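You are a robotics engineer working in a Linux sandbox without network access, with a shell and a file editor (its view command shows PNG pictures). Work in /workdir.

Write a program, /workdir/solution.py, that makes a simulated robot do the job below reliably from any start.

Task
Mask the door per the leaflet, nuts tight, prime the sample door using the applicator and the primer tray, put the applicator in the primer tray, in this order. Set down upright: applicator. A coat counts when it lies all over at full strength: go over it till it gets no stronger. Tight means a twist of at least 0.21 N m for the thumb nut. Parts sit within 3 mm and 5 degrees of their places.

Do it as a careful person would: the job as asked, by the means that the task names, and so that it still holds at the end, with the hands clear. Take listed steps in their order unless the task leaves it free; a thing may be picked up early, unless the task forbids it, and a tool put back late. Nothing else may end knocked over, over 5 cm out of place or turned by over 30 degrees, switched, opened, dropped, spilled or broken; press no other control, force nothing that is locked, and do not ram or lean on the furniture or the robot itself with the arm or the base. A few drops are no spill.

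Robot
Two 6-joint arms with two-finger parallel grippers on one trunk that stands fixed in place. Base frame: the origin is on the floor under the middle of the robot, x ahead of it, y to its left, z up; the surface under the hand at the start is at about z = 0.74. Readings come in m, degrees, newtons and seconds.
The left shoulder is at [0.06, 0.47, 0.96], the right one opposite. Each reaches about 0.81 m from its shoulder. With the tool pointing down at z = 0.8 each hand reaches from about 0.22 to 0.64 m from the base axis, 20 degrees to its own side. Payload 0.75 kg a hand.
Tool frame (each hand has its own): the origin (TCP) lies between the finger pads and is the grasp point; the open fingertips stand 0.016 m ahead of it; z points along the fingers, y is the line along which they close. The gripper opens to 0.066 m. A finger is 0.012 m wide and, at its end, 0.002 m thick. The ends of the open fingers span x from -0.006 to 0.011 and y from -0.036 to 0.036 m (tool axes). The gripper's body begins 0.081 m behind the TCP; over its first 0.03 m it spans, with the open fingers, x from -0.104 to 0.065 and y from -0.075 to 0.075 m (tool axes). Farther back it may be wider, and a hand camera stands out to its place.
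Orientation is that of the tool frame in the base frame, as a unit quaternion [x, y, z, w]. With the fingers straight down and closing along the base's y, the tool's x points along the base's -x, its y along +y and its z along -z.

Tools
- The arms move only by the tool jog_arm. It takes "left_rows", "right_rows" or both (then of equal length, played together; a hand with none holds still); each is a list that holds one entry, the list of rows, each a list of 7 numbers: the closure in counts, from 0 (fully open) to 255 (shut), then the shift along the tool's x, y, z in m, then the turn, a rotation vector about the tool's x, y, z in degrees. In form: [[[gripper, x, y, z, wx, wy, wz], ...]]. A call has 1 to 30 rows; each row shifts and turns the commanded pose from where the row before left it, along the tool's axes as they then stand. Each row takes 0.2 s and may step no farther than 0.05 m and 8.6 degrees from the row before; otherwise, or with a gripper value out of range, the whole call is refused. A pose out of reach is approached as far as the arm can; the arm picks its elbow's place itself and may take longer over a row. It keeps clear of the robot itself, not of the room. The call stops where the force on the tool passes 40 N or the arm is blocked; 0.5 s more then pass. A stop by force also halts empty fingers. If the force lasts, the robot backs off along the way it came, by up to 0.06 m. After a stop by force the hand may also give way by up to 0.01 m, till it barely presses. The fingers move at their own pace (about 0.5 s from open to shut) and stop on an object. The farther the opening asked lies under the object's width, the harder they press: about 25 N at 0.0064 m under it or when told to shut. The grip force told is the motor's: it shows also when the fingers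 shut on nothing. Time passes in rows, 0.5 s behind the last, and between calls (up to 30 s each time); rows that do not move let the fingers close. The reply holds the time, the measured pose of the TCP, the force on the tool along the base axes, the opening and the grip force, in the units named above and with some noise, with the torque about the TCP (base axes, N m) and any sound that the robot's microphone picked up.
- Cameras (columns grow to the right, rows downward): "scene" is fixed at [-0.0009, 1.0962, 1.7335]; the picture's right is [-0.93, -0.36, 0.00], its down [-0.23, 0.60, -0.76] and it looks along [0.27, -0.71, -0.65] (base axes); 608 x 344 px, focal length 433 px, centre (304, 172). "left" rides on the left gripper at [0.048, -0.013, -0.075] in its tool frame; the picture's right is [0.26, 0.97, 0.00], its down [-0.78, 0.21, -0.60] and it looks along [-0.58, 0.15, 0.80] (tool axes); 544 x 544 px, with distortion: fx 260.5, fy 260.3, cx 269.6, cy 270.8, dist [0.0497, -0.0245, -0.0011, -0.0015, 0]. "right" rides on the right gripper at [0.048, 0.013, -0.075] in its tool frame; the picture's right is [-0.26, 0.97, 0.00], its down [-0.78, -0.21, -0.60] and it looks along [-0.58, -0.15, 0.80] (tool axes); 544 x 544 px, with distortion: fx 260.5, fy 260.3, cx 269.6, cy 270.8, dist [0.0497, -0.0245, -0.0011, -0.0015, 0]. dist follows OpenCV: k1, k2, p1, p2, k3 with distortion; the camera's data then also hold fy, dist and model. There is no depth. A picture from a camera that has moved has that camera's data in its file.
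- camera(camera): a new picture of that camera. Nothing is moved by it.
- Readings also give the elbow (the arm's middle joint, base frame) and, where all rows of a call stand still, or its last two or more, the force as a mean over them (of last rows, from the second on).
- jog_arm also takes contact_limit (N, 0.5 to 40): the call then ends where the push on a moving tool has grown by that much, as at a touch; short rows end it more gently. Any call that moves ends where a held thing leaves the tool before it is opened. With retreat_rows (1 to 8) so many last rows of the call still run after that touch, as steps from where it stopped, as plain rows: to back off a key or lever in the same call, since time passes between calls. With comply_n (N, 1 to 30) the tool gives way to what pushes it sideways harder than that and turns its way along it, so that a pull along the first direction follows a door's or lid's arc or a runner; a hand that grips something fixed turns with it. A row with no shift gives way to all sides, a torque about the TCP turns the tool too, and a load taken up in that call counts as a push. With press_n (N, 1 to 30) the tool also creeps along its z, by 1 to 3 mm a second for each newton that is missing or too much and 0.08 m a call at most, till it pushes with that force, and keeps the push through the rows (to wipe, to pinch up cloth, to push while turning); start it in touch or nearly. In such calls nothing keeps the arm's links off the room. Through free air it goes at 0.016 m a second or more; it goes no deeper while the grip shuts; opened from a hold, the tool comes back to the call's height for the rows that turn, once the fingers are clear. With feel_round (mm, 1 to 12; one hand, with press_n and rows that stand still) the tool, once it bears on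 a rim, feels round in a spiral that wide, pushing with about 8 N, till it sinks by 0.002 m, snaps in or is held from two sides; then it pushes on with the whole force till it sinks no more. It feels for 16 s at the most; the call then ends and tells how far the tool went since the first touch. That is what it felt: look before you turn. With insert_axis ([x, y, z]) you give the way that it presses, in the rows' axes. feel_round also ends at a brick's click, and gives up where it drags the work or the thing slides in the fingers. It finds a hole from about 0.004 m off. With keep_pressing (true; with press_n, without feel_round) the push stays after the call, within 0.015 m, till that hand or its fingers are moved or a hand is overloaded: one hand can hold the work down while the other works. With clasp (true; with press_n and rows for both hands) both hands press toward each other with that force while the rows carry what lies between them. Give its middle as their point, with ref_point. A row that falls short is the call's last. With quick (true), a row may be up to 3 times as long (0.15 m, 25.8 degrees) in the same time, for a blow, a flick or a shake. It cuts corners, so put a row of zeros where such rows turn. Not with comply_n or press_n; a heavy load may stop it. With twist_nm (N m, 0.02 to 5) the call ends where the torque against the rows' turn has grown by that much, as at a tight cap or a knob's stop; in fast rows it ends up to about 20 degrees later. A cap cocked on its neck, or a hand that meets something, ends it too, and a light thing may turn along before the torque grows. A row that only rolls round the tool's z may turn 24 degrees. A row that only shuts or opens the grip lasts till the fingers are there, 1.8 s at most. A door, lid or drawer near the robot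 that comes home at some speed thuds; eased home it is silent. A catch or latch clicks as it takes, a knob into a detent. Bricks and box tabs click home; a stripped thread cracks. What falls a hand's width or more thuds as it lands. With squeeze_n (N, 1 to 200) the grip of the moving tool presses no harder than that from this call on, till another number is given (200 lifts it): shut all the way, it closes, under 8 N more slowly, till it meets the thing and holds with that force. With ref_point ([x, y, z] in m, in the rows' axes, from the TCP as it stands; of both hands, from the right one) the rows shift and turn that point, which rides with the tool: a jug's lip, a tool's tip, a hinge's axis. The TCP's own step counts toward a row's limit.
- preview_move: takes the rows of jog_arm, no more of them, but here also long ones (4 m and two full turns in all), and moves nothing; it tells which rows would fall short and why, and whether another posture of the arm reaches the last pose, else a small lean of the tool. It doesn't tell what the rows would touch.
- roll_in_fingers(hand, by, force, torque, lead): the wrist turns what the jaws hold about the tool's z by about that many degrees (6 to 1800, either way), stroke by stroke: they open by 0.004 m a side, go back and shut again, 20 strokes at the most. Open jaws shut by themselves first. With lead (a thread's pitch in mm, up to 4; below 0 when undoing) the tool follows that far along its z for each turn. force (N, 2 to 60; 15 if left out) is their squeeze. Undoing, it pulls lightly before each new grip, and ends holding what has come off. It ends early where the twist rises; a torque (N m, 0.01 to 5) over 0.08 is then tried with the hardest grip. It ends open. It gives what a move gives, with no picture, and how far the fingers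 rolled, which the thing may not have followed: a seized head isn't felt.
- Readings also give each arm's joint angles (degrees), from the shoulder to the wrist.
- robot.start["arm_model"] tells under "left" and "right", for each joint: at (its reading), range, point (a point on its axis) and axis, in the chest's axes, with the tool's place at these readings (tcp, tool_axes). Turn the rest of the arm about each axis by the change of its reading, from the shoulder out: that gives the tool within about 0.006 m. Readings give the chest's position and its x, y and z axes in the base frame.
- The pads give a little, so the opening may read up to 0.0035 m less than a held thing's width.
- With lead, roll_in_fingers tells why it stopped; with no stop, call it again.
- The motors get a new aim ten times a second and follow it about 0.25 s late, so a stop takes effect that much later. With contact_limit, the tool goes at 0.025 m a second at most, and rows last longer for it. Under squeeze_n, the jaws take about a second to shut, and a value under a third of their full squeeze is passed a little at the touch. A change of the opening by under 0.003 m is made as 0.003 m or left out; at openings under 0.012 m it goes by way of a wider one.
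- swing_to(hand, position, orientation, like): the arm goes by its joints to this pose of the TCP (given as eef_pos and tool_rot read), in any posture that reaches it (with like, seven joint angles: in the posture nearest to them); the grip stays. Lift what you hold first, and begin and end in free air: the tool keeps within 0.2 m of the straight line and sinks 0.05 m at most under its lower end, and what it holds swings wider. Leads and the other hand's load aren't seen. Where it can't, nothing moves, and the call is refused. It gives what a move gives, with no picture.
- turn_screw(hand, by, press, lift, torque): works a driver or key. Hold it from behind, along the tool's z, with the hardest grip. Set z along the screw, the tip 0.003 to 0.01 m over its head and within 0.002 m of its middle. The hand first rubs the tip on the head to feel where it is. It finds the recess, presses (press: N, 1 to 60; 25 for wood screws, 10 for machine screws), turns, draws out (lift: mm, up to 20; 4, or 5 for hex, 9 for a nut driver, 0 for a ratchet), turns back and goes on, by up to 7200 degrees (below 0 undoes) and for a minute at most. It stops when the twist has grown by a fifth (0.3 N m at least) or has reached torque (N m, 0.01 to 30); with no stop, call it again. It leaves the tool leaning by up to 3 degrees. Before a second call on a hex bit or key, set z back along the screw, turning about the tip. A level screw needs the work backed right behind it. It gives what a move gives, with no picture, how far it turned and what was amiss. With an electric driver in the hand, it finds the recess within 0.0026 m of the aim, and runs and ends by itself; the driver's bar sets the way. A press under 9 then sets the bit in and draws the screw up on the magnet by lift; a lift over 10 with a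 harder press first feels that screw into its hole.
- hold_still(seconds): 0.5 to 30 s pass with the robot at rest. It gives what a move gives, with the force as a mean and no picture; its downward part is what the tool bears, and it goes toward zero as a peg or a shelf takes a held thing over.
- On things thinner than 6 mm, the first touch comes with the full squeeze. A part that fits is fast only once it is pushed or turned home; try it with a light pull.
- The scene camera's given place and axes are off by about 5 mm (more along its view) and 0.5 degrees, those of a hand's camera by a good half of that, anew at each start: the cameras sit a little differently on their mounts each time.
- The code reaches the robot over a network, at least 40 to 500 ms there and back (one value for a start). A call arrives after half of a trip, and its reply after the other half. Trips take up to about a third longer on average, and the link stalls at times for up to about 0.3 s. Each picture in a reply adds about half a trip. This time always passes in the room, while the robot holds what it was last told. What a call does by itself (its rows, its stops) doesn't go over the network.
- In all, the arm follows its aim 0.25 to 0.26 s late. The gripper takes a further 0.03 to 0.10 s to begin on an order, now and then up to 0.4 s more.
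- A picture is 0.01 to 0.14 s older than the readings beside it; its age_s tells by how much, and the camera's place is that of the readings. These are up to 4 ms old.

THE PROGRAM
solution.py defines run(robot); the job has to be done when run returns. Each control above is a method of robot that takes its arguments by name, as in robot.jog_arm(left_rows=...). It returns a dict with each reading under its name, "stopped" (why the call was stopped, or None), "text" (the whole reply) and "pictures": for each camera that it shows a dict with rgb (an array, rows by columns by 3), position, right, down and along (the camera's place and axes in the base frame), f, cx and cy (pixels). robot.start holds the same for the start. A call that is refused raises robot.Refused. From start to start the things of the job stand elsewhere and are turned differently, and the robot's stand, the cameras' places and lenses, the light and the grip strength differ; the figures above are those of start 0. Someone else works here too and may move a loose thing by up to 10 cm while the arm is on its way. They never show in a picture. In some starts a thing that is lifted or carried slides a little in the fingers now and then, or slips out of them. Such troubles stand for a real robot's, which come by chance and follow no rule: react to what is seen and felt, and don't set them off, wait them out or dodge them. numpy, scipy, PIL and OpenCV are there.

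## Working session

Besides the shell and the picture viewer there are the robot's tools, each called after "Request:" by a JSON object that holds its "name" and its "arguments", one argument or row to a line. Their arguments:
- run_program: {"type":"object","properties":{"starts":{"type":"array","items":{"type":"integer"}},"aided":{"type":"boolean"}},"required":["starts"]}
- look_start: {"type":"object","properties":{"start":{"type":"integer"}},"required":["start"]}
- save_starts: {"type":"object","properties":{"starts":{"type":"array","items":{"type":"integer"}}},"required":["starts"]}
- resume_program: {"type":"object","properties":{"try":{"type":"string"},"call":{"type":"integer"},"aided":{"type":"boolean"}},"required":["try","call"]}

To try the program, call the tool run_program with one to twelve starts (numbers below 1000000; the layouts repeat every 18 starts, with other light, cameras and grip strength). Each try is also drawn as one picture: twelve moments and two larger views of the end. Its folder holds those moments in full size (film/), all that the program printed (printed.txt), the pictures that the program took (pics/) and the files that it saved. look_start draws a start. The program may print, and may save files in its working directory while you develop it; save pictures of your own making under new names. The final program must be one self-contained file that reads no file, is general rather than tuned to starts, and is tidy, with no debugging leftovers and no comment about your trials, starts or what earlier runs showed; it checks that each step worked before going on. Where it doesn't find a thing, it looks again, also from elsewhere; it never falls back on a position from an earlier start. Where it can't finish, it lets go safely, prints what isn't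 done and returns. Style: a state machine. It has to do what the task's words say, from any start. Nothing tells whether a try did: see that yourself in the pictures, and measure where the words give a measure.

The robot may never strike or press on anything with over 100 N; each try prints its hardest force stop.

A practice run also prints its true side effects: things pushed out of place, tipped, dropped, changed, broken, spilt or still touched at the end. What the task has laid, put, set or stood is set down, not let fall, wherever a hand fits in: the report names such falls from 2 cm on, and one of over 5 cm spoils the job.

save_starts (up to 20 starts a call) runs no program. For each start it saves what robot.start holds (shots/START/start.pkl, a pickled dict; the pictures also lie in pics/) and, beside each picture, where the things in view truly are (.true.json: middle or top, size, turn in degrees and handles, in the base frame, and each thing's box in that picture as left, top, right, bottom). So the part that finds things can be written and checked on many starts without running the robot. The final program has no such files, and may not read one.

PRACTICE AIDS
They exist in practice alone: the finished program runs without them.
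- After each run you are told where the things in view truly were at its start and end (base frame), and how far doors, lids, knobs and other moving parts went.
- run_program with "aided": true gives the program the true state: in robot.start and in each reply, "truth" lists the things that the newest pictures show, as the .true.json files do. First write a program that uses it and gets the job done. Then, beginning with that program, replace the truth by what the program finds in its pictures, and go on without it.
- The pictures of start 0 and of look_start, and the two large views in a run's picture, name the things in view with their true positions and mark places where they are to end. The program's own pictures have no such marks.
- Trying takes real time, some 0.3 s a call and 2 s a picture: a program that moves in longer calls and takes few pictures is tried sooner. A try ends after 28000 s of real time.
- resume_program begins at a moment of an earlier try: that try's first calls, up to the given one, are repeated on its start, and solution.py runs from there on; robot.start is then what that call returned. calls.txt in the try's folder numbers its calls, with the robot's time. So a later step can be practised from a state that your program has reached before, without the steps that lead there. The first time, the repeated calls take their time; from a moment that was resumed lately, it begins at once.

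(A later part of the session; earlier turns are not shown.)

```bash
cd /workdir; cat src/e_bench.py src/f_cell.py
```

```text
from d_arm import *


# ---------------------------------------------------------------- things and the room between them

class Grasp:
    """A way to hold a thing: the tool's pose in the thing's frame, and the thing's width there."""

    def __init__(self, kind, heading, lean, span, drawback):
        axes = pointing(heading, lean)
        self.tool = frame(axes, kind.grip - axes @ kind.pad)
        self.heading, self.lean, self.span = heading, lean, span
        self.opening = min(OPEN_WIDTH, span + 0.022)
        self.cost = drawback + 0.5 * (lean / (45 * DEG)) ** 2


class Kind:
    """A sort of thing. The pad point of the fingers goes to its grip point; it looks the same after a period."""

    def __init__(self, name, count, shape, period, grip=None, pad=None, ways=()):
        self.name, self.count, self.shape, self.period = name, count, shape, period
        self.grip, self.pad = np.array(grip), np.array(pad)
        self.grasps = sorted((Grasp(self, heading * DEG, lean * DEG, span, drawback) for heading, span, drawback in ways
                              for lean in range(-42, 57, 7)), key=lambda grasp: grasp.cost)

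    def alike(self, pose, period=None):
        """This pose turned about its upright by each number of periods."""
        return [pose @ frame(rot_z(turn)) for turn in np.arange(0, 359 * DEG, period or self.period or 20 * DEG)]


END = Kind('end shield', 2, END_SHIELD, 180 * DEG, (0, 0, 0.013), (0.003, 0, 0.012), [(0, 0.013, 0)])
SIDE = Kind('side shield', 2, SIDE_SHIELD, 360 * DEG, (0, HANDLE_Y, 0.015), (0.003, 0, 0.012),
            [(0, 0.014, 0), (180, 0.014, 0)])
THUMB_NUT = Kind('thumb nut', 2, NUT, 0, (0, 0, 0.0228), (0.002, 0, 0.008), [(0, 0.0277, 0)])
PAD_TOOL = Kind('applicator', 1, APPLICATOR, 180 * DEG, (0, 0, 0.040), (0.003, 0, 0.004),
                [(0, 0.022, 0), (90, 0.044, 0.3)])
PRIMER_TRAY = Kind('primer tray', 1, TRAY, 180 * DEG)
KINDS = (SIDE, END, PAD_TOOL, PRIMER_TRAY, THUMB_NUT)


class Thing:
    def __init__(self, kind, pose):
        self.kind, self.pose = kind, pose
        self.mounted = self.wet = False

    def solids(self):
        return [apply(self.pose, solid) for solid in self.kind.shape.solids]

    def boxes(self):
        return [(self.pose, low, high) for low, high in self.kind.shape.boxes]


class Space:
    """The room over the table that some boxes leave; each box is a pose with a low and a high corner."""

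    def __init__(self, boxes):
        self.boxes = boxes
        self.axes = np.array([pose[:3, :3] for pose, _, _ in boxes])
        self.middles = np.array([apply(pose, np.add(low, high) / 2) for pose, low, high in boxes])
        self.halves = np.array([np.subtract(high, low) / 2 for _, low, high in boxes])
        self.extents = np.einsum('bij,bj->bi', np.abs(self.axes), self.halves) + 0.04

    def clearance(self, pose, points, table=True):
        """The least gap, up to 0.03, that these points leave beyond the room they want."""
        room, points = points[:, 3], apply(pose, points[:, :3])
        gap = min(0.03, (points[:, 2] - room).min()) if table else 0.03
        near = ((self.middles + self.extents > points.min(0)) & (self.middles - self.extents < points.max(0))).all(1)
        for axes, middle, half in zip(self.axes[near], self.middles[near], self.halves[near]):
            beyond = np.abs((points - middle) @ axes) - half
            distance = np.linalg.norm(np.maximum(beyond, 0), axis=1) + np.minimum(beyond.max(1), 0)
            gap = min(gap, (distance - room).min())
        return gap


def fixed_boxes(base):
    """The jig with its door and posts, and the robot's own stand."""
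    boxes = [(np.eye(4), (-0.120, -0.125, 0), (0.120, 0.125, 0.012)),
             (np.eye(4), (-0.098, -0.125, 0), (0.098, 0.125, DOOR_TOP)),
             (base, (-0.3, -0.6, 0.5), (0.19, 0.6, 0.82))]
    for x, y in itertools.product((-POST_X, POST_X), (-PIN_Y, 0, PIN_Y)):
        boxes += [(frame(at=(x, y, 0)), (-0.009, -0.009, 0), (0.009, 0.009, DOOR_TOP)),
                  (frame(at=(x, y, 0)), (-0.004, -0.004, 0), (0.004, 0.004, STUD_TOP))]
    return boxes


# ---------------------------------------------------------------- finding

TABLE_LOW, TABLE_HIGH = np.array([-0.23, -0.58]), np.array([0.40, 0.68])


def filled(shape, pose, views):
    """The share of a shape's visible area that has its colour."""
    right = total = 0
    for view in views:
        area = ~grown(~view.cover([apply(pose, s) for s in shape.solids]), 3) & ~view.hidden(shape.colour)
        if shape.colour == 'black':
            area &= ~view.cover([apply(pose, shape.face)])
        right, total = right + (area & view.masks[shape.colour]).sum(), total + area.sum()
    return (right + 20) / (total + 20)


def refit(kind, guess, views, reaches=(16, 8, 4, 3)):
    """The fit of a thing that rests near this pose, or None if the views do not show it there."""
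    fit = Fit(kind.shape, guess, views, [0.02, 0.02, 0.001, 0.005, 0.005, 0.2 if kind.period else 1e-4], reaches)
    fit.fill = filled(kind.shape, fit.pose, views)
    return fit if fit.count >= 12 and fit.share > 0.35 and fit.fill > 0.65 else None


def clearest(views, point, count):
    """The nearest views that show this point."""
    def shows(view):
        pixel, depth = view.project(point)
        return depth > 0.05 and sample(view.blind.astype(np.float32), pixel[None, None], 1)[0, 0] < 0.5

    return sorted(filter(shows, views), key=lambda view: np.linalg.norm(view.pose[:3, 3] - point))[:count]


def locate(kind, views, others, low=TABLE_LOW, high=TABLE_HIGH, floor=0.0):
    """Fits of the things of a kind that the views show standing on a floor, apart from the others; best first."""
    colour, (polygon, _, level) = kind.shape.colour, kind.shape.prisms[0]
    if kind is PRIMER_TRAY:
        colour, polygon, level = 'pale', rectangle(0.096, 0.086), PRIMER_TOP
    yaws = np.arange(0, 180, 4) * DEG if kind.period else [0.0]
    fits, middle = [], np.array([[0, 0, level - 0.001, 0]])
    for score, guess in best_places(views, colour, polygon, floor + level, low, high, yaws, 5 if kind.period else 16):
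        guess = shifted(guess, floor * UP)
        near = clearest(views, apply(guess, level * UP), 5)
        if score > 0.25 and near and others.clearance(guess, middle, False) > 0:
            turns = np.arange(0, max(kind.period, 1) - 0.1, np.pi / 2 if kind is PRIMER_TRAY else np.pi)
            tried = [refit(kind, guess @ frame(rot_z(turn)), near) for turn in turns]
            fit = max(filter(None, tried), key=lambda fit: fit.count, default=None)
            if fit and others.clearance(fit.pose, middle, False) > 0 and np.linalg.norm((fit.pose - guess)[:3, 3]) < 0.025:
                fits.append(fit)
                others = Space(others.boxes + Thing(kind, fit.pose).boxes())
    return sorted(fits, key=lambda fit: -fit.share * fit.fill)


def leaflet_boxes(views):
    """The leaflet leans back from the pale strip at its foot."""
    _, foot = best_places(views, 'pale', rectangle(0.012, 0.42), 0.006, (0.15, -0.42), (0.36, 0.42),
                          np.arange(-20, 21, 2) * DEG, 1)[0]
    return [(foot @ frame(rot_y(27 * DEG)), (-0.012, -0.23, 0), (0.1, 0.23, 0.31))]


# ---------------------------------------------------------------- planning

REGRASP_COST = 2.8
CRUISE_HEIGHT = 0.068  # clears any loose thing, wherever it may have been moved


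def effort(read):
    """Grows as joints come near their limits."""
    if read is None:
        return np.inf
    margin = np.minimum(read - JOINT_LOW, JOINT_HIGH - read) / DEG
    return (np.exp(-margin / 12) + 2 * np.exp(-margin / 4)).sum()


def backed_off(tool):
    return shifted(tool, 0.02 * UP - 0.045 * tool[:3, 2])


def strain_at(arm, tool):
    """How awkward it is to work with the tool at this pose; infinite where the arm cannot."""
    cost = effort(arm.solve(tool)) if tool[2, 2] < -0.3 else np.inf
    return cost if cost < np.inf and arm.solve(shifted(tool, 0.03 * UP)) is not None else np.inf


def tightness(tool, opening, space):
    """How cramped the open hand is on its way to this pose; infinite where it would touch something."""
    hand, back = hand_points(opening), backed_off(tool)
    gap = space.clearance(tool, hand)
    if gap > 0.001:
        gap = min(gap, space.clearance((tool + back) / 2, hand), space.clearance(back, hand))
    return np.exp(-gap / 0.003) if gap > 0.001 else np.inf


def cheapest(options, surcharge):
    """Of options that begin with their cost, the one that costs least with its surcharge; None if none will do."""
    best = (np.inf,)
    for option in sorted(options, key=lambda option: option[0]):
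        if option[0] >= best[0]:
            break
        total = option[0] + surcharge(*option[1:])
        if total < best[0]:
            best = (total, *option[1:])
    return best if best[0] < np.inf else None


class Station:
    """Where a thing is to be worked with: choices, each a list of its poses that all have to be within reach."""

    def __init__(self, choices, space):
        self.choices, self.space = choices, space
        self.known = {}

    def best(self, arm, grasp):
        """The cost and the poses of the choice that is easiest with this arm and grasp."""
        if (arm, grasp) not in self.known:
            options = [(max(strain_at(arm, pose @ grasp.tool) for pose in poses), poses) for poses in self.choices]
            self.known[arm, grasp] = cheapest(options, lambda poses: max(
                tightness(pose @ grasp.tool, grasp.opening, self.space) for pose in poses)) or (np.inf, None)
        return self.known[arm, grasp]


def best_leg(arms, kind, stations, later=()):
    """Cost, arm and grasp that serve these stations best without letting go, and the later ones if they can."""
    best = np.inf, None, None
    for grasp, arm in itertools.product(kind.grasps, arms):
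        cost = grasp.cost
        for station, most in [(s, np.inf) for s in stations] + [(s, REGRASP_COST) for s in later]:
            if cost < best[0]:
                cost += min(most, station.best(arm, grasp)[0])
        if cost < best[0]:
            best = cost, arm, grasp
    return best


def sighted(arm, axes, target, distance):
    """The tool's pose with these axes at which its camera sees the target past the fingers."""
    return frame(axes, target - axes @ (arm.mount[:3, 3] + distance * np.array([-0.28, 0, 0.96])))


def viewpoint(arm, space, target, distance, lean=10 * DEG, swerve=0.0):
    """A free pose for a look at the target, as near as can be to this lean and this swerve from the arm's line."""
    options = []
    for more, turn in itertools.product(np.arange(-20, 46, 10) * DEG, np.arange(-80, 81, 20) * DEG):
        tool = sighted(arm, pointing(arm.bearing(target) + swerve + turn, lean + more), target, distance)
        options.append((effort(arm.solve(tool)) + more ** 2 + 0.5 * turn ** 2, tool))
    best = cheapest(options, lambda tool: 0 if space.clearance(tool, hand_points(OPEN_WIDTH)) > 0.025 else np.inf)


def route(arm, goal, space, points):
    """The lowest way to a pose on which these points of the tool and its load stay clear, as joint readings."""
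    start, end = arm.tool, arm.nearest(goal, 4 * DEG)
    if end is None:
        raise Trouble(f'the {arm.name} arm does not reach')
    wanted = min(0.02, space.clearance(start, points) - 0.002, space.clearance(goal, points) - 0.002)
    hang = max(tool[2, 3] - apply(tool, points[:, :3])[:, 2].min() for tool in (start, goal))
    for height in np.arange(CRUISE_HEIGHT + hang, 0.42, 0.02):
        vias = [arm.nearest(shifted(tool, (height - tool[2, 3]) * UP), 4 * DEG) for tool in (start, goal) if tool[2, 3] < height]
        if any(via is None for via in vias):
            continue
        stops = [arm.read, *vias, end]
        path = np.concatenate([np.linspace(a, b, 3 + int(np.abs(b - a).max() / (2.5 * DEG)))
                               for a, b in zip(stops, stops[1:])])
        if all(space.clearance(arm.tool_at(read), points) >= wanted for read in path):
            return stops[1:]
    raise Trouble(f'there is no free way for the {arm.name} arm')
from e_bench import *


# ---------------------------------------------------------------- the work cell

TABLE_HEIGHT, TABLE_EDGE = 0.74, -0.185


def panel_poses(turn, margin):
    """Poses of the pad at this turn: in the middle of the panel, then in each corner at a margin from the walls."""
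    room = PANEL - np.abs(rot_z(turn)[:2, :2]) @ PAD - 2 * margin
    return [frame(rot_z(turn), (x, y, PANEL_TOP)) for x, y in [(0, 0), *rectangle(*room)]]


class Cell:
    """The robot with all that it has found out about the table."""

    def __init__(self, robot):
        self.robot = robot
        self.base = inverse(frame(at=self.door_place() + TABLE_HEIGHT * UP))
        self.arms = [Arm(robot, name, self.base) for name in ('left', 'right')]
        self.fixed = fixed_boxes(self.base)
        self.leaflet = [(np.eye(4), (0.2, -0.32, 0), (0.4, 0.35, 0.12)), (np.eye(4), (0.26, -0.32, 0), (0.4, 0.35, 0.28))]
        self.things = []
        self.views = []

    def door_place(self):
        """Roughly where the door lies, in the base frame with the table at height zero."""
        pictures = self.robot.start['pictures']
        for _ in range(3):
            views = [View(p, shifted(camera_pose(p), -TABLE_HEIGHT * UP), colour_cast(p['rgb'])) for p in pictures.values()]
            score, pose = max((best_places([view], 'wood', DOOR.prisms[0][0], DOOR_TOP, (0.15, -0.5), (0.85, 0.5),
                                           np.arange(-30, 31, 5) * DEG, 1, 0.005)[0] for view in views),
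                              key=lambda found: found[0])
            if score > 0.45:
                return pose[:3, 3]
            pictures = {name: self.robot.camera(camera=name)['pictures'][name] for name in pictures}
        raise Trouble('the door is not to be seen')

    def loose(self, kind):
        return [thing for thing in self.things if thing.kind is kind and not thing.mounted]

    def space(self, *without):
        return Space(self.fixed + self.leaflet + [box for t in self.things if t not in without for box in t.boxes()])

    # -- getting about

    def swept(self, arm):
        """Points on the hand and on its load."""
        points = hand_points(round(max(arm.width, OPEN_WIDTH * (1 - arm.closure / 255)), 3))
        if arm.load:
            carried = apply(inverse(arm.hold), arm.load.kind.shape.points)
            points = np.r_[points, np.c_[carried, np.zeros(len(carried))]]
        return points

    def park(self, arm):
        if not arm.parked:
            arm.closure = 0
            goal = frame(pointing(-arm.side * 20 * DEG), apply(self.base, (0.30, arm.side * 0.47, 1.0)))
            arm.swing(route(arm, goal, self.space(), self.swept(arm)), 1.3, False)
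            arm.parked = True

    def travel(self, arm, goal, pace=1.0, rest=True):
        """Moves an arm by a free way, with the other one parked."""
        for other in self.arms:
            if other is not arm:
                self.park(other)
        arm.swing(route(arm, goal, self.space(arm.load), self.swept(arm)), pace, rest)

    # -- looking

    def calibration_poses(self, arm, count):
        """The readings for looks at the door that tell most about the arm's errors."""
        random, space, choices = np.random.default_rng(len(self.views)), self.space(), []
        for _ in range(3000):
            lean, bank, roll, distance = random.uniform((-15, -25, -100, 0.2), (50, 25, 100, 0.3))
            axes = pointing(arm.bearing(np.zeros(3)), lean * DEG, bank * DEG) @ rot_z(roll * DEG)
            tool = sighted(arm, axes, DOOR_TOP * UP, distance)
            read, hand = arm.solve(tool), hand_points(OPEN_WIDTH)
            if read is not None and min(space.clearance(shifted(tool, by), hand) for by in ((0.05, 0, 0), -0.05 * UP)) >= 0.03:
                back = inverse(arm.camera_at(read))
                slopes = np.array([change_of(np.eye(4), arm.camera_at(read, arm.errors + 1e-3 * error) @ back)
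                                   for error in np.diag(arm.SPREAD)]) / np.repeat([3e-7, 1.5e-6], 3)
                choices.append((read, slopes @ slopes.T))
                if len(choices) == 120:
                    break
        known, chosen = np.eye(len(arm.SPREAD)), []
        while choices and len(chosen) < count:
            read, gain = choices.pop(np.argmax([np.linalg.slogdet(known + gain)[1] for _, gain in choices]))
            known += gain
            chosen.append(read)
        return chosen

    def calibrate(self, arm):
        """Looks at the bare door from all round to learn where the hand and its camera truly are."""
        poses, views = self.calibration_poses(arm, 10), []
        while poses:
            arm.swing([poses.pop(np.argmin([np.abs(read - arm.read).max() for read in poses]))], 1.3, False)
            view, guess = arm.look(), np.eye(4)
            if len(arm.sightings) < 2:
                guess = best_places([view], 'wood', DOOR.prisms[0][0], DOOR_TOP, (-0.25, -0.25), (0.25, 0.25),
                                    np.arange(-10, 11, 5) * DEG, 1, 0.004)[0][1]
            fit = Fit(DOOR, guess, [view], [0.03] * 3 + [0.08] * 3, (30, 16, 8, 4, 3))
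            if fit.count > 100 and fit.share > 0.7:
                arm.sight(view, fit)
            views.append(view)
        for view in views:
            view.pose = arm.camera_at(view.read)
        self.views += views

    def scan(self, arm, swerve=0.0):
        """Looks over the arm's side of the table from above."""
        for x, y in ((-0.19, 0.0), (-0.15, 0.16), (0.08, 0.18), (0.06, 0.44), (-0.12, 0.40)):
            tool = viewpoint(arm, self.space(), np.array([x, arm.side * y, 0]), 0.33, 5 * DEG, swerve)
            if tool is not None:
                self.travel(arm, tool, 1.3, False)
                self.views.append(arm.look())

    def past_others(self, thing, view):
        """The view without what stands higher than the thing and may hide it."""
        return view.past([solid for other in self.things if other is not thing for solid in other.solids()
                          if other.pose[2, 3] > thing.pose[2, 3] + 0.002])

    def check(self, thing, views, reaches=(30, 16, 8, 4, 3)):
        """Updates a resting thing's pose from some views; tells whether it shows there."""
        fit = refit(thing.kind, thing.pose, [self.past_others(thing, view) for view in views], reaches)
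        if fit:
            thing.pose = fit.pose
        return fit is not None

    def take_stock(self):
        """Renews the list of loose things from the views; gives the kinds of which some are still missing."""
        self.things = [thing for thing in self.things if thing.mounted or
                       self.check(thing, clearest(self.views, apply(thing.pose, 0.015 * UP), 4), (8, 4, 3))]
        missing = []
        for kind in KINDS:
            wanted = kind.count - sum(thing.kind is kind for thing in self.things)
            fits = locate(kind, self.views, self.space())[:wanted] if wanted else []
            self.things += [Thing(kind, fit.pose) for fit in fits]
            missing += [kind] * (len(fits) < wanted)
        return missing

    def watch(self, arm, thing, reaches=(30, 16, 8, 4, 3)):
        """Makes sure that a resting thing and its neighbours are still where they were."""
        view = arm.look()
        if arm.load:
            arm.load.pose = arm.tool @ inverse(arm.hold)
        if not self.check(thing, [view], reaches):
            raise Trouble(f'the {thing.kind.name} is not where it was')
        for other in self.things:
            if not other.mounted and other not in (thing, arm.load) and np.linalg.norm((other.pose - thing.pose)[:3, 3]) < 0.2:
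                hiding = [solid for t in self.things if t is not other for solid in t.solids()]
                if filled(other.kind.shape, other.pose, [view.past(hiding)]) < 0.25:
                    raise Trouble(f'the {other.kind.name} is not where it was')

    def check_hold(self, arm):
        """Updates how the arm's load sits in the fingers; tells whether it could be seen there."""
        thing, view = arm.load, arm.look()
        if arm.width < arm.grasp.span - 0.006:
            raise Trouble(f'the {thing.kind.name} is not in the fingers')
        tool, spread = arm.tool_at(view.read), [0.004, 0.001, 0.004, 1 * DEG, 4 * DEG, 1 * DEG]
        fit = Fit(thing.kind.shape, tool @ inverse(arm.hold), [view], spread, (16, 8, 4, 3), tool[:3, :3])
        seen = fit.count >= 12 and fit.share > 0.35
        if seen:
            arm.hold = inverse(fit.pose) @ tool
        thing.pose = arm.tool @ inverse(arm.hold)
        return seen

    # -- handling

    def take(self, arm, thing, grasp):
        """Picks a thing up, looking at it on the way down."""
        arm.closure = 0
        self.travel(arm, backed_off(thing.pose @ grasp.tool))
        self.watch(arm, thing)
        arm.closure = closure_for(grasp.opening)
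        arm.glide(shifted(thing.pose @ grasp.tool, 0.002 * UP))
        self.watch(arm, thing, (16, 8, 4, 3))
        arm.settle(thing.pose @ grasp.tool, 0.0018, thing.kind.pad)
        arm.grip(0)
        if abs(arm.width + 0.001 - grasp.span) > 0.004:
            raise Trouble(f'the fingers have missed the {thing.kind.name}')
        arm.load, arm.grasp, arm.hold = thing, grasp, inverse(thing.pose) @ arm.tool
        arm.glide(shifted(arm.tool, 0.03 * UP))
        self.check_hold(arm)

    def hover(self, arm, pose, height):
        """Carries the load to a height over this pose and sees how it sits in the fingers there."""
        self.travel(arm, shifted(pose @ arm.hold, (height + 0.015) * UP), rest=False)
        arm.glide(shifted(pose @ arm.hold, height * UP))
        self.check_hold(arm)

    def release(self, arm):
        arm.grip(arm.grasp.opening)
        arm.load = None
        arm.glide(backed_off(arm.tool))

    def set_down(self, arm, pose):
        """Lowers the load till it stands at this pose, and lets go."""
        thing = arm.load
        arm.glide(shifted(pose @ arm.hold, -0.004 * UP), 0.004)
        thing.pose = arm.tool @ inverse(arm.hold)
        if thing.pose[2, 3] - pose[2, 3] > 0.007:
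            raise Trouble(f'the {thing.kind.name} has met something on its way down')
        thing.pose = shifted(pose, (thing.pose - pose)[:3, 3] * (1, 1, 0))
        self.release(arm)
        self.watch(arm, thing)

    def put(self, arm, station):
        pose = station.best(arm, arm.grasp)[1][0]
        self.hover(arm, pose, 0.015)
        self.set_down(arm, pose)

    def station(self, thing, poses, period=None):
        """A choice of single poses, each also turned by the thing's period or by another."""
        return Station([[turned] for pose in poses for turned in thing.kind.alike(pose, period)], self.space(thing))

    def resting_places(self, thing):
        """Stations where a thing can be left for a while; a wet one only on the panel."""
        kind, space, poses = thing.kind, self.space(thing), []
        turns = np.arange(0, max(kind.period - DEG, DEG), 30 * DEG)
        if not thing.wet:
            rim = np.c_[kind.shape.points, np.full(len(kind.shape.points), 0.015)]
            for x, y, turn in itertools.product((-0.12, -0.05, 0.03), (-0.34, -0.26, -0.21, -0.17, 0.17, 0.21, 0.26), turns):
                pose = frame(rot_z(turn), (x, y, 0))
                if apply(pose, rim[:, :3])[:, 0].min() > TABLE_EDGE and space.clearance(pose, rim, False) > 0:
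                    poses.append(pose)
        if thing.wet or kind is THUMB_NUT:
            poses += [pose for turn in turns for pose in panel_poses(turn, 0.007)]
        if kind is SIDE and len(self.loose(SIDE)) == 2 and not self.loose(END):  # across the end shields' handles
            poses += [frame(rot_z(side * 90 * DEG), (0, 0, DOOR_TOP + 0.018)) for side in (1, -1)]
        return [Station([[turned] for turned in kind.alike(pose)], space) for pose in poses]

    def plan(self, thing, here, goals, later):
        """The first leg of the best way to the goals: cost, arm, grasp, and the resting place if it needs one."""
        best = (*best_leg(self.arms, thing.kind, [here, *goals], later), None)
        if best[0] > REGRASP_COST * (1.3 + len(later)):
            for place in self.resting_places(thing):
                onward = best_leg(self.arms, thing.kind, [*goals, place], later)[0] + REGRASP_COST
                if onward < best[0]:
                    cost, arm, grasp = best_leg(self.arms, thing.kind, [here, place])
                    best = min(best, (cost + onward, arm, grasp, place), key=lambda option: option[0])
        return best

    def holder(self):
        return next((arm for arm in self.arms if arm.load), None)

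    def put_aside(self, arm, onward=lambda place: 0):
        """Leaves the load at the resting place that costs least with the onward way from it."""
        best = cheapest([(place.best(arm, arm.grasp)[0], place) for place in self.resting_places(arm.load)], onward)
        if best is None:
            raise Trouble(f'there is no place to leave the {arm.load.kind.name}')
        self.put(arm, best[1])

    def fetch(self, thing, goals, later=()):
        """Gets a thing into a hand that can work with it at all the goals; gives that arm and the first goal's poses."""
        arm = self.holder()
        if arm and max(goal.best(arm, arm.grasp)[0] for goal in goals) > 1.5 * REGRASP_COST:
            self.put_aside(arm, lambda place: min(100, best_leg(self.arms, thing.kind, [*goals, place], later)[0]))
        for _ in range(3):
            if not self.holder():
                here = self.station(thing, [thing.pose])
                _, arm, grasp, place = self.plan(thing, here, goals, later)
                if arm is None:
                    break
                thing.pose = here.best(arm, grasp)[1][0]
                self.take(arm, thing, grasp)
                if place:
                    self.put(arm, place)
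        if not self.holder():
            raise Trouble(f'the {thing.kind.name} cannot be brought to its place')
        return arm, goals[0].best(arm, arm.grasp)[1]
```

```bash
cd /workdir; cat src/g_job.py
```

```text
from f_cell import *


# ---------------------------------------------------------------- masking

NUT_SEAT, NUT_START, PITCH = DOOR_TOP + 2 * PLATE, 0.044, 0.00125
STROKE_OPENING = 0.044
TWIST_STOP = 0.28  # newton metres, well over the twist that counts as tight


class Seat:
    """The place of a part that goes over posts, and how far below their tips it lies."""

    def __init__(self, name, kind, pose, depth):
        self.name, self.kind, self.pose, self.depth = name, kind, pose, depth
        self.part = None
        self.tight = kind is not THUMB_NUT

    def offsets(self, pose):
        """How far each hole of the part at this pose lies from its place."""
        holes = self.kind.shape.holes
        return min((apply(pose, holes) - apply(goal, holes) for goal in self.kind.alike(self.pose)), key=np.linalg.norm)


def leaflet_seats():
    """The parts in the order in which they go on."""
    ends = [Seat(f'{name} end shield', END, frame(at=(0, side * PIN_Y, DOOR_TOP)), PIN_TOP - DOOR_TOP)
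            for name, side in (('left', 1), ('right', -1))]
    flanks = [Seat(f'{name} side shield', SIDE, frame(rot_z(-side * 90 * DEG), (side * (POST_X - HOLE_Y), 0, DOOR_TOP)),
                   STUD_TOP - DOOR_TOP) for name, side in (('far', 1), ('near', -1))]
    nuts = [Seat(f'{name} thumb nut', THUMB_NUT, frame(at=(side * POST_X, 0, NUT_START)), STUD_TOP - NUT_START)
            for name, side in (('far', 1), ('near', -1))]
    return ends + flanks + nuts


def feel(arm, top, shifts, wiggle, **options):
    """Moves the load by these shifts from where it has the tool at the top pose, turning it to and fro."""
    part = top @ inverse(arm.hold)
    with contextlib.suppress(Stopped):
        arm.trace([nudged(part, np.r_[by, wiggle * np.sin(1.1 * k) * UP]) @ arm.hold for k, by in enumerate(shifts)]
                  + [shifted(top, shifts[-1][2] * UP)], **options)


def thread_on(cell, arm, seat, goal):
    """Feels the held part onto its posts, circling as it sinks, and lowers it all the way."""
    part = arm.load
    cell.hover(arm, goal, seat.depth + 0.005)
    for radius, wiggle in ((0.0025, 0.3), (0.003, 0.7), (0.004, 1.0), (0.005, 1.3)):
        top = shifted(goal @ arm.hold, seat.depth * UP)
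        arm.settle(shifted(top, 0.003 * UP), 0.001, inverse(arm.hold)[:3, 3], 0.1 if seat.kind.period else 0.01, 4)
        feel(arm, top, [*np.outer([0.001, -0.001, -0.003], UP), *spiral((0.0007, radius), (0.003, 0.006), 2.5)], wiggle * DEG)
        cell.check_hold(arm)
        if seat.offsets(part.pose)[:, 2].max() < seat.depth - 0.002:
            feel(arm, top, spiral((0.001, 0.001), (0.006, seat.depth + 0.001), 1 + 60 * seat.depth), wiggle * DEG, free=False)
            cell.check_hold(arm)
            if seat.offsets(part.pose)[:, 2].max() < min(0.005, seat.depth - 0.003):
                return
        arm.glide(shifted(arm.tool, (top[2, 3] + 0.007 - arm.tool[2, 3]) * UP), free=False)
        cell.check_hold(arm)
    raise Trouble(f'the {seat.name} does not go onto its posts')


def sits(cell, arm, seat, part):
    """Looks whether the part lies at its seat, from nearby and then from farther off."""
    for distance in (None, 0.2):
        if distance:
            cell.travel(arm, viewpoint(arm, cell.space(), seat.pose[:3, 3], distance, 20 * DEG))
        view = cell.past_others(part, arm.look())
        fit = Fit(part.kind.shape, part.pose, [view], [0.005] * 3 + [0.05, 0.05, 0.05 if part.kind.period else 1e-4])
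        if fit.count >= 12 and fit.share > 0.35:
            part.pose = fit.pose
            if np.linalg.norm(seat.offsets(fit.pose), axis=1).max() < 0.0045:
                return True
    return False


def stroke_pose(nut, grasp, heading):
    return frame(rot_z(heading), nut.pose[:3, 3]) @ grasp.tool


def stroke_plan(cell, nut):
    """The arm, the grasp and the headings of the longest free clockwise stroke about the nut."""
    space, hand, best = cell.space(nut), hand_points(STROKE_OPENING), (0, None, None, None)
    for arm, grasp in itertools.product(cell.arms, THUMB_NUT.grasps):
        def free(heading):
            tool = stroke_pose(nut, grasp, heading)
            low = frame(tool[:3, :3], tool[:3, 3] + (NUT_SEAT - nut.pose[2, 3]) * UP)
            return max(effort(arm.solve(tool)), effort(arm.solve(low))) < 2.4 and space.clearance(low, hand) > 0.003

        ahead = arm.bearing(nut.pose[:3, 3]) + (np.pi if grasp.lean < 0 else 0)
        for fine, run in itertools.groupby(ahead + np.arange(105, -106, -5) * DEG, free):
            headings = list(run)
            worth = fine * (headings[0] - headings[-1]) * np.cos(grasp.lean)
            if worth > best[0]:
                best = worth, arm, grasp, headings
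    if best[0] < 12 * DEG:
        raise Trouble('no hand can turn the thumb nut')
    return best[1:]


def see_height(arm, nut):
    """Updates the height of a nut on its stud; tells whether it shows there."""
    fit = Fit(NUT, nut.pose, [arm.look()], [0.001, 0.001, 0.002, 0.005, 0.005, 1e-4], (8, 4, 3))
    seen = fit.count >= 12 and fit.share > 0.35
    if seen:
        nut.pose[2, 3] = fit.pose[2, 3]
    return seen


def swivel(arm, nut, grasp, headings, goal, **options):
    """Turns the hand round the nut from the nearest of these headings to the goal."""
    now = min(headings, key=lambda heading: np.linalg.norm(change_of(stroke_pose(nut, grasp, heading), arm.tool)))
    way = np.linspace(now, goal, 2 + int(abs(goal - now) / (8 * DEG)))[1:]
    arm.trace([stroke_pose(nut, grasp, heading) for heading in way], free=False, **options)


def stroke(arm, nut, grasp, headings, goal):
    """Grips the nut and turns it; tells whether it has resisted with more than the twist wanted."""
    arm.closure = 255
    with contextlib.suppress(Stopped):
        swivel(arm, nut, grasp, headings, goal, rest=False, twist_nm=TWIST_STOP)
    resisted = 'torque' in (arm.reply['stopped'] or '')
    if arm.width < grasp.span - 0.006:
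        raise Trouble('the fingers have slipped off the thumb nut')
    arm.closure = closure_for(STROKE_OPENING)
    return resisted


def run_down(cell, nut):
    """Turns a nut down, in short strokes toward the end, till it resists or the full grip slips round it."""
    arm, grasp, headings = stroke_plan(cell, nut)
    middle = np.mean(headings)
    arm.closure = closure_for(STROKE_OPENING)
    cell.travel(arm, backed_off(stroke_pose(nut, grasp, middle)))
    arm.glide(stroke_pose(nut, grasp, middle))
    turned = overrun = resisted = unseen = 0
    while resisted < 3 and overrun < 600 * DEG:
        sweep = min(np.ptp(headings), max(50 * DEG, (nut.pose[2, 3] - NUT_SEAT - 0.0012) / PITCH * 360 * DEG))
        swivel(arm, nut, grasp, headings, middle + sweep / 2)
        arm.settle(stroke_pose(nut, grasp, middle + sweep / 2), 0.002, THUMB_NUT.pad, 0.005, 3)
        unseen = 0 if see_height(arm, nut) else unseen + 1
        if unseen > 2 or turned > 10 * 360 * DEG:
            raise Trouble('the thumb nut is not seen to come down')
        down = nut.pose[2, 3] < NUT_SEAT + 0.0014
        resisted = resisted + 1 if stroke(arm, nut, grasp, headings, middle - sweep / 2) and down else 0
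        turned, overrun = turned + sweep, overrun + sweep * down
        nut.pose[2, 3] = max(NUT_SEAT, nut.pose[2, 3] - PITCH * sweep / (360 * DEG))
    swivel(arm, nut, grasp, headings, middle)
    arm.glide(backed_off(arm.tool))


# ---------------------------------------------------------------- priming

PATCHES = np.array([[(x + dx, y + dy, PANEL_TOP) for dx in np.linspace(-0.005, 0.005, 6) for dy in np.linspace(-0.006, 0.006, 6)]
                    for x in np.linspace(-0.033, 0.033, 4) for y in np.linspace(-0.06, 0.06, 5)])
PRESS = 0.008  # how far below a surface the arm aims to press the pad on it
FULL_COAT, BARE_WOOD, STRONGER = 0.1, 0.24, 0.035  # in warmth of colour


def wipe_station(cell, applicator):
    """The middle of the panel and then its corners, for each way round that the pad can lie square in it."""
    return Station([panel_poses(turn, 0.0045) for turn in np.arange(4) * 90 * DEG], cell.space(applicator))


def rub(cell, arm, poses):
    """Lowers the pad at the first pose, slides it through the others and back, and lifts it."""
    tools = [shifted(pose @ arm.hold, -PRESS * UP) for pose in [*poses, poses[0]]]
    arm.glide(tools[0], 0.005, rest=False)
    height = (arm.tool @ inverse(arm.hold) - poses[0])[2, 3]
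    if abs(height) > 0.006:
        raise Trouble('the applicator does not lie on the surface')
    arm.trace([tool for start, end in zip(tools, tools[1:]) for tool in line(start, end, 0.008)], rest=False, free=False)
    arm.glide(shifted(poses[0] @ arm.hold, 0.035 * UP), free=False)
    cell.check_hold(arm)


def coat_warmth(cell, arm):
    """How warm in colour each patch of the panel is: primer is grey, wood is not. Looks past the applicator."""
    def past_hand(view):
        return view.past([apply(arm.tool_at(view.read) @ inverse(arm.hold), solid) for solid in APPLICATOR.solids])

    def shown(view):
        view = view.past([solid for thing in cell.things if thing.mounted for solid in thing.solids()])
        pixels, depth = view.project(PATCHES)
        return pixels, (sample(view.blind.astype(np.float32), pixels, 1) < 0.01) & (depth > 0.03)

    trial, space, points, options = past_hand(arm.look()), cell.space(arm.load), cell.swept(arm), []
    for by in itertools.product(np.arange(-0.15, 0.16, 0.05), np.arange(-0.2, 0.21, 0.05), (0.04, 0.09)):
        tool = shifted(arm.tool, by)
        if effort(arm.solve(tool)) < 2 and space.clearance(tool, points) > 0.015:
            trial.pose = arm.camera_at(arm.solve(tool))
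            options.append((tool, shown(trial)[1].mean(1) > 0.7, np.linalg.norm(by)))
    warmth = np.full(len(PATCHES), np.nan)
    for _ in range(min(5, len(options))):
        unseen = np.isnan(warmth)
        tool, expected, _ = options.pop(np.argmax([(o[1] & unseen).sum() - 4 * o[2] for o in options]))
        if (expected & unseen).any():
            cell.travel(arm, tool)
            view = past_hand(arm.look())
            pixels, visible = shown(view)
            colour = np.minimum(sample(view.rgb.astype(np.float32), pixels) * np.exp([-arm.cast[0], 0, -arm.cast[1]]), 232)
            for k in np.flatnonzero(unseen & (visible.mean(1) > 0.3)):
                red, _, blue = np.median(colour[k, visible[k]], 0)
                warmth[k] = np.log((red + 1) / (blue + 1))
    return warmth


# ---------------------------------------------------------------- the state machine

class State(enum.Enum):
    CALIBRATE = enum.auto()
    SURVEY = enum.auto()
    MOUNT = enum.auto()
    TIGHTEN = enum.auto()
    DIP = enum.auto()
    WIPE = enum.auto()
    STOW = enum.auto()
    RECOVER = enum.auto()
    GIVE_UP = enum.auto()
    FINISH = enum.auto()
    DONE = enum.auto()


class Job:
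    """Each state is the method of its name: it does one step, checks it and gives the next state."""

    PATIENCE = 5  # troubles in a row

    def __init__(self, robot):
        self.robot = robot
        self.cell = None
        self.state = State.CALIBRATE
        self.troubles = 0
        self.seats = leaflet_seats()
        self.dips = self.rounds = 0
        self.fresh = False
        self.warmth = None
        self.primed = self.stowed = False

    def run(self):
        while self.state is not State.DONE:
            self.step()

    def step(self):
        try:
            self.state = getattr(self, self.state.name.lower())()
        except (Trouble, self.robot.Refused) as trouble:
            print(f'{self.state.name.lower()}: {trouble}')
            self.troubles += 1
            if self.state in (State.GIVE_UP, State.FINISH) or self.cell is None:
                self.report()
                self.state = State.DONE
            else:
                self.state = State.RECOVER if self.troubles <= self.PATIENCE else State.GIVE_UP

    def undone(self):
        """What is still to do, in order, each with its state."""
        steps = [(State.MOUNT, f'putting on the {seat.name}') for seat in self.seats if not seat.part]
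        steps += [(State.TIGHTEN, f'tightening the {seat.name}') for seat in self.seats if not seat.tight]
        steps += [(State.WIPE if self.fresh else State.DIP, 'priming the door')] * (not self.primed)
        return steps + [(State.STOW, 'putting the applicator in the tray')] * (not self.stowed)

    def advance(self):
        self.troubles = 0
        return self.next_state()

    def next_state(self):
        return self.undone()[0][0] if self.undone() else State.FINISH

    def report(self):
        for _, step in self.undone():
            print('not done:', step)

    def some(self, kind):
        if not self.cell.loose(kind):
            raise Trouble(f'no {kind.name} has been found')
        return self.cell.loose(kind)

    def the(self, kind):
        return self.some(kind)[0]

    def tray_station(self):
        return self.cell.station(self.the(PAD_TOOL), [shifted(self.the(PRIMER_TRAY).pose, PRIMER_TOP * UP)], 15 * DEG)

    def over_tray(self, also=(), later=()):
        """Brings the applicator over the tray and sees that the tray is still there."""
        cell, tray = self.cell, self.the(PRIMER_TRAY)
        arm, (pose,) = cell.fetch(self.the(PAD_TOOL), [self.tray_station(), *also], later)
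        cell.hover(arm, pose, 0.03)
        cell.watch(arm, tray)
        pose = frame(pose[:3, :3], (*tray.pose[:2, 3], PRIMER_TOP))
        arm.glide(shifted(pose @ arm.hold, 0.014 * UP))
        cell.watch(arm, tray, (16, 8, 4, 3))
        return arm, pose

    # -- the states

    def calibrate(self):
        cell = self.cell = self.cell or Cell(self.robot)
        for arm in cell.arms:
            if len(arm.sightings) < 7:
                for each in cell.arms:
                    cell.park(each)
                cell.calibrate(arm)
                if len(arm.sightings) < 7:
                    raise Trouble(f'the {arm.name} hand has not seen the door often enough')
                cell.scan(arm)
        cell.leaflet = leaflet_boxes(cell.views)
        return State.SURVEY

    def survey(self):
        cell = self.cell
        for swerve in (0, 45 * DEG, -45 * DEG):
            if swerve or not cell.views:
                for arm in sorted(cell.arms, key=lambda arm: arm.parked):
                    cell.scan(arm, swerve)
            missing = cell.take_stock()
            if not missing:
                break
        cell.views = []
        for applicator in cell.loose(PAD_TOOL):
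            applicator.wet = self.dips > 0
        return self.next_state()

    def mount(self):
        cell, seat = self.cell, next(seat for seat in self.seats if not seat.part)
        part = min(self.some(seat.kind), key=lambda part: (
            best_leg(cell.arms, seat.kind, [cell.station(part, [pose]) for pose in (part.pose, seat.pose)])[0],
            np.linalg.norm((part.pose - seat.pose)[:3, 3])))
        arm, (goal,) = cell.fetch(part, [cell.station(part, [seat.pose])])
        thread_on(cell, arm, seat, goal)
        cell.release(arm)
        arm.grip(OPEN_WIDTH)
        if not sits(cell, arm, seat, part):
            raise Trouble(f'the {seat.name} does not lie at its place')
        seat.part, part.pose, part.mounted = part, goal.copy(), True
        return self.advance()

    def tighten(self):
        seat = next(seat for seat in self.seats if not seat.tight)
        run_down(self.cell, seat.part)
        seat.tight = True
        return self.advance()

    def dip(self):
        cell, applicator = self.cell, self.the(PAD_TOOL)
        panel = cell.station(applicator, [pose for turn in np.arange(6) * 30 * DEG for pose in panel_poses(turn, 0.007)])
        arm, pose = self.over_tray([panel], [wipe_station(cell, applicator)])
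        self.dips, applicator.wet = self.dips + 1, True
        rub(cell, arm, [shifted(pose, (x, y, 0)) for x, y in [(0, 0), *rectangle(0.008, 0.008)]])
        self.fresh = True
        return State.WIPE

    def wipe(self):
        cell, applicator = self.cell, self.the(PAD_TOOL)
        arm, (middle, *corners) = cell.fetch(applicator, [wipe_station(cell, applicator)], [self.tray_station()])
        cell.hover(arm, middle, 0.02)
        rub(cell, arm, [middle, *corners * 3, corners[0]])
        before, self.warmth, self.rounds = self.warmth, coat_warmth(cell, arm), self.rounds + 1
        warmest = np.nanmax(self.warmth)
        settled = before is not None and not (before - self.warmth > STRONGER).any()
        self.primed = settled and warmest < (BARE_WOOD if self.dips > 1 else FULL_COAT)
        if not self.primed and self.rounds >= 6:
            return State.GIVE_UP
        self.fresh = warmest < FULL_COAT
        return self.advance()

    def stow(self):
        arm, pose = self.over_tray()
        self.cell.set_down(arm, pose)
        self.stowed = True
        return self.advance()

    def recover(self):
        """Frees the hands, then has everything looked for anew."""
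        cell = self.cell
        for arm in cell.arms:
            if arm.load and arm.width > arm.grasp.span - 0.006:
                arm.glide(shifted(arm.tool, 0.03 * UP), free=False)
                cell.check_hold(arm)
                cell.put_aside(arm)
            elif not arm.parked and arm.tool[2, 3] < 0.12:
                arm.load = None
                arm.grip(min(OPEN_WIDTH, max(arm.width + 0.016, 0.03)))
                arm.glide(backed_off(arm.tool), free=False)
            arm.load = None
        if any(len(arm.sightings) < 7 for arm in cell.arms):
            return State.CALIBRATE
        cell.views = []
        return State.SURVEY

    def give_up(self):
        """Lowers what a hand still holds till it rests, and lets go."""
        arm = self.cell.holder()
        if arm:
            goal = arm.tool
            while arm.tool[2, 3] - goal[2, 3] < 0.008 and goal[2, 3] > 0:
                goal = shifted(goal, -0.008 * UP)
                arm.trace([goal], free=False)
            self.cell.release(arm)
        return State.FINISH

    def finish(self):
        for arm in self.cell.arms:
            self.cell.park(arm)
        self.report()
        return State.DONE


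def run(robot):
    Job(robot).run()
```

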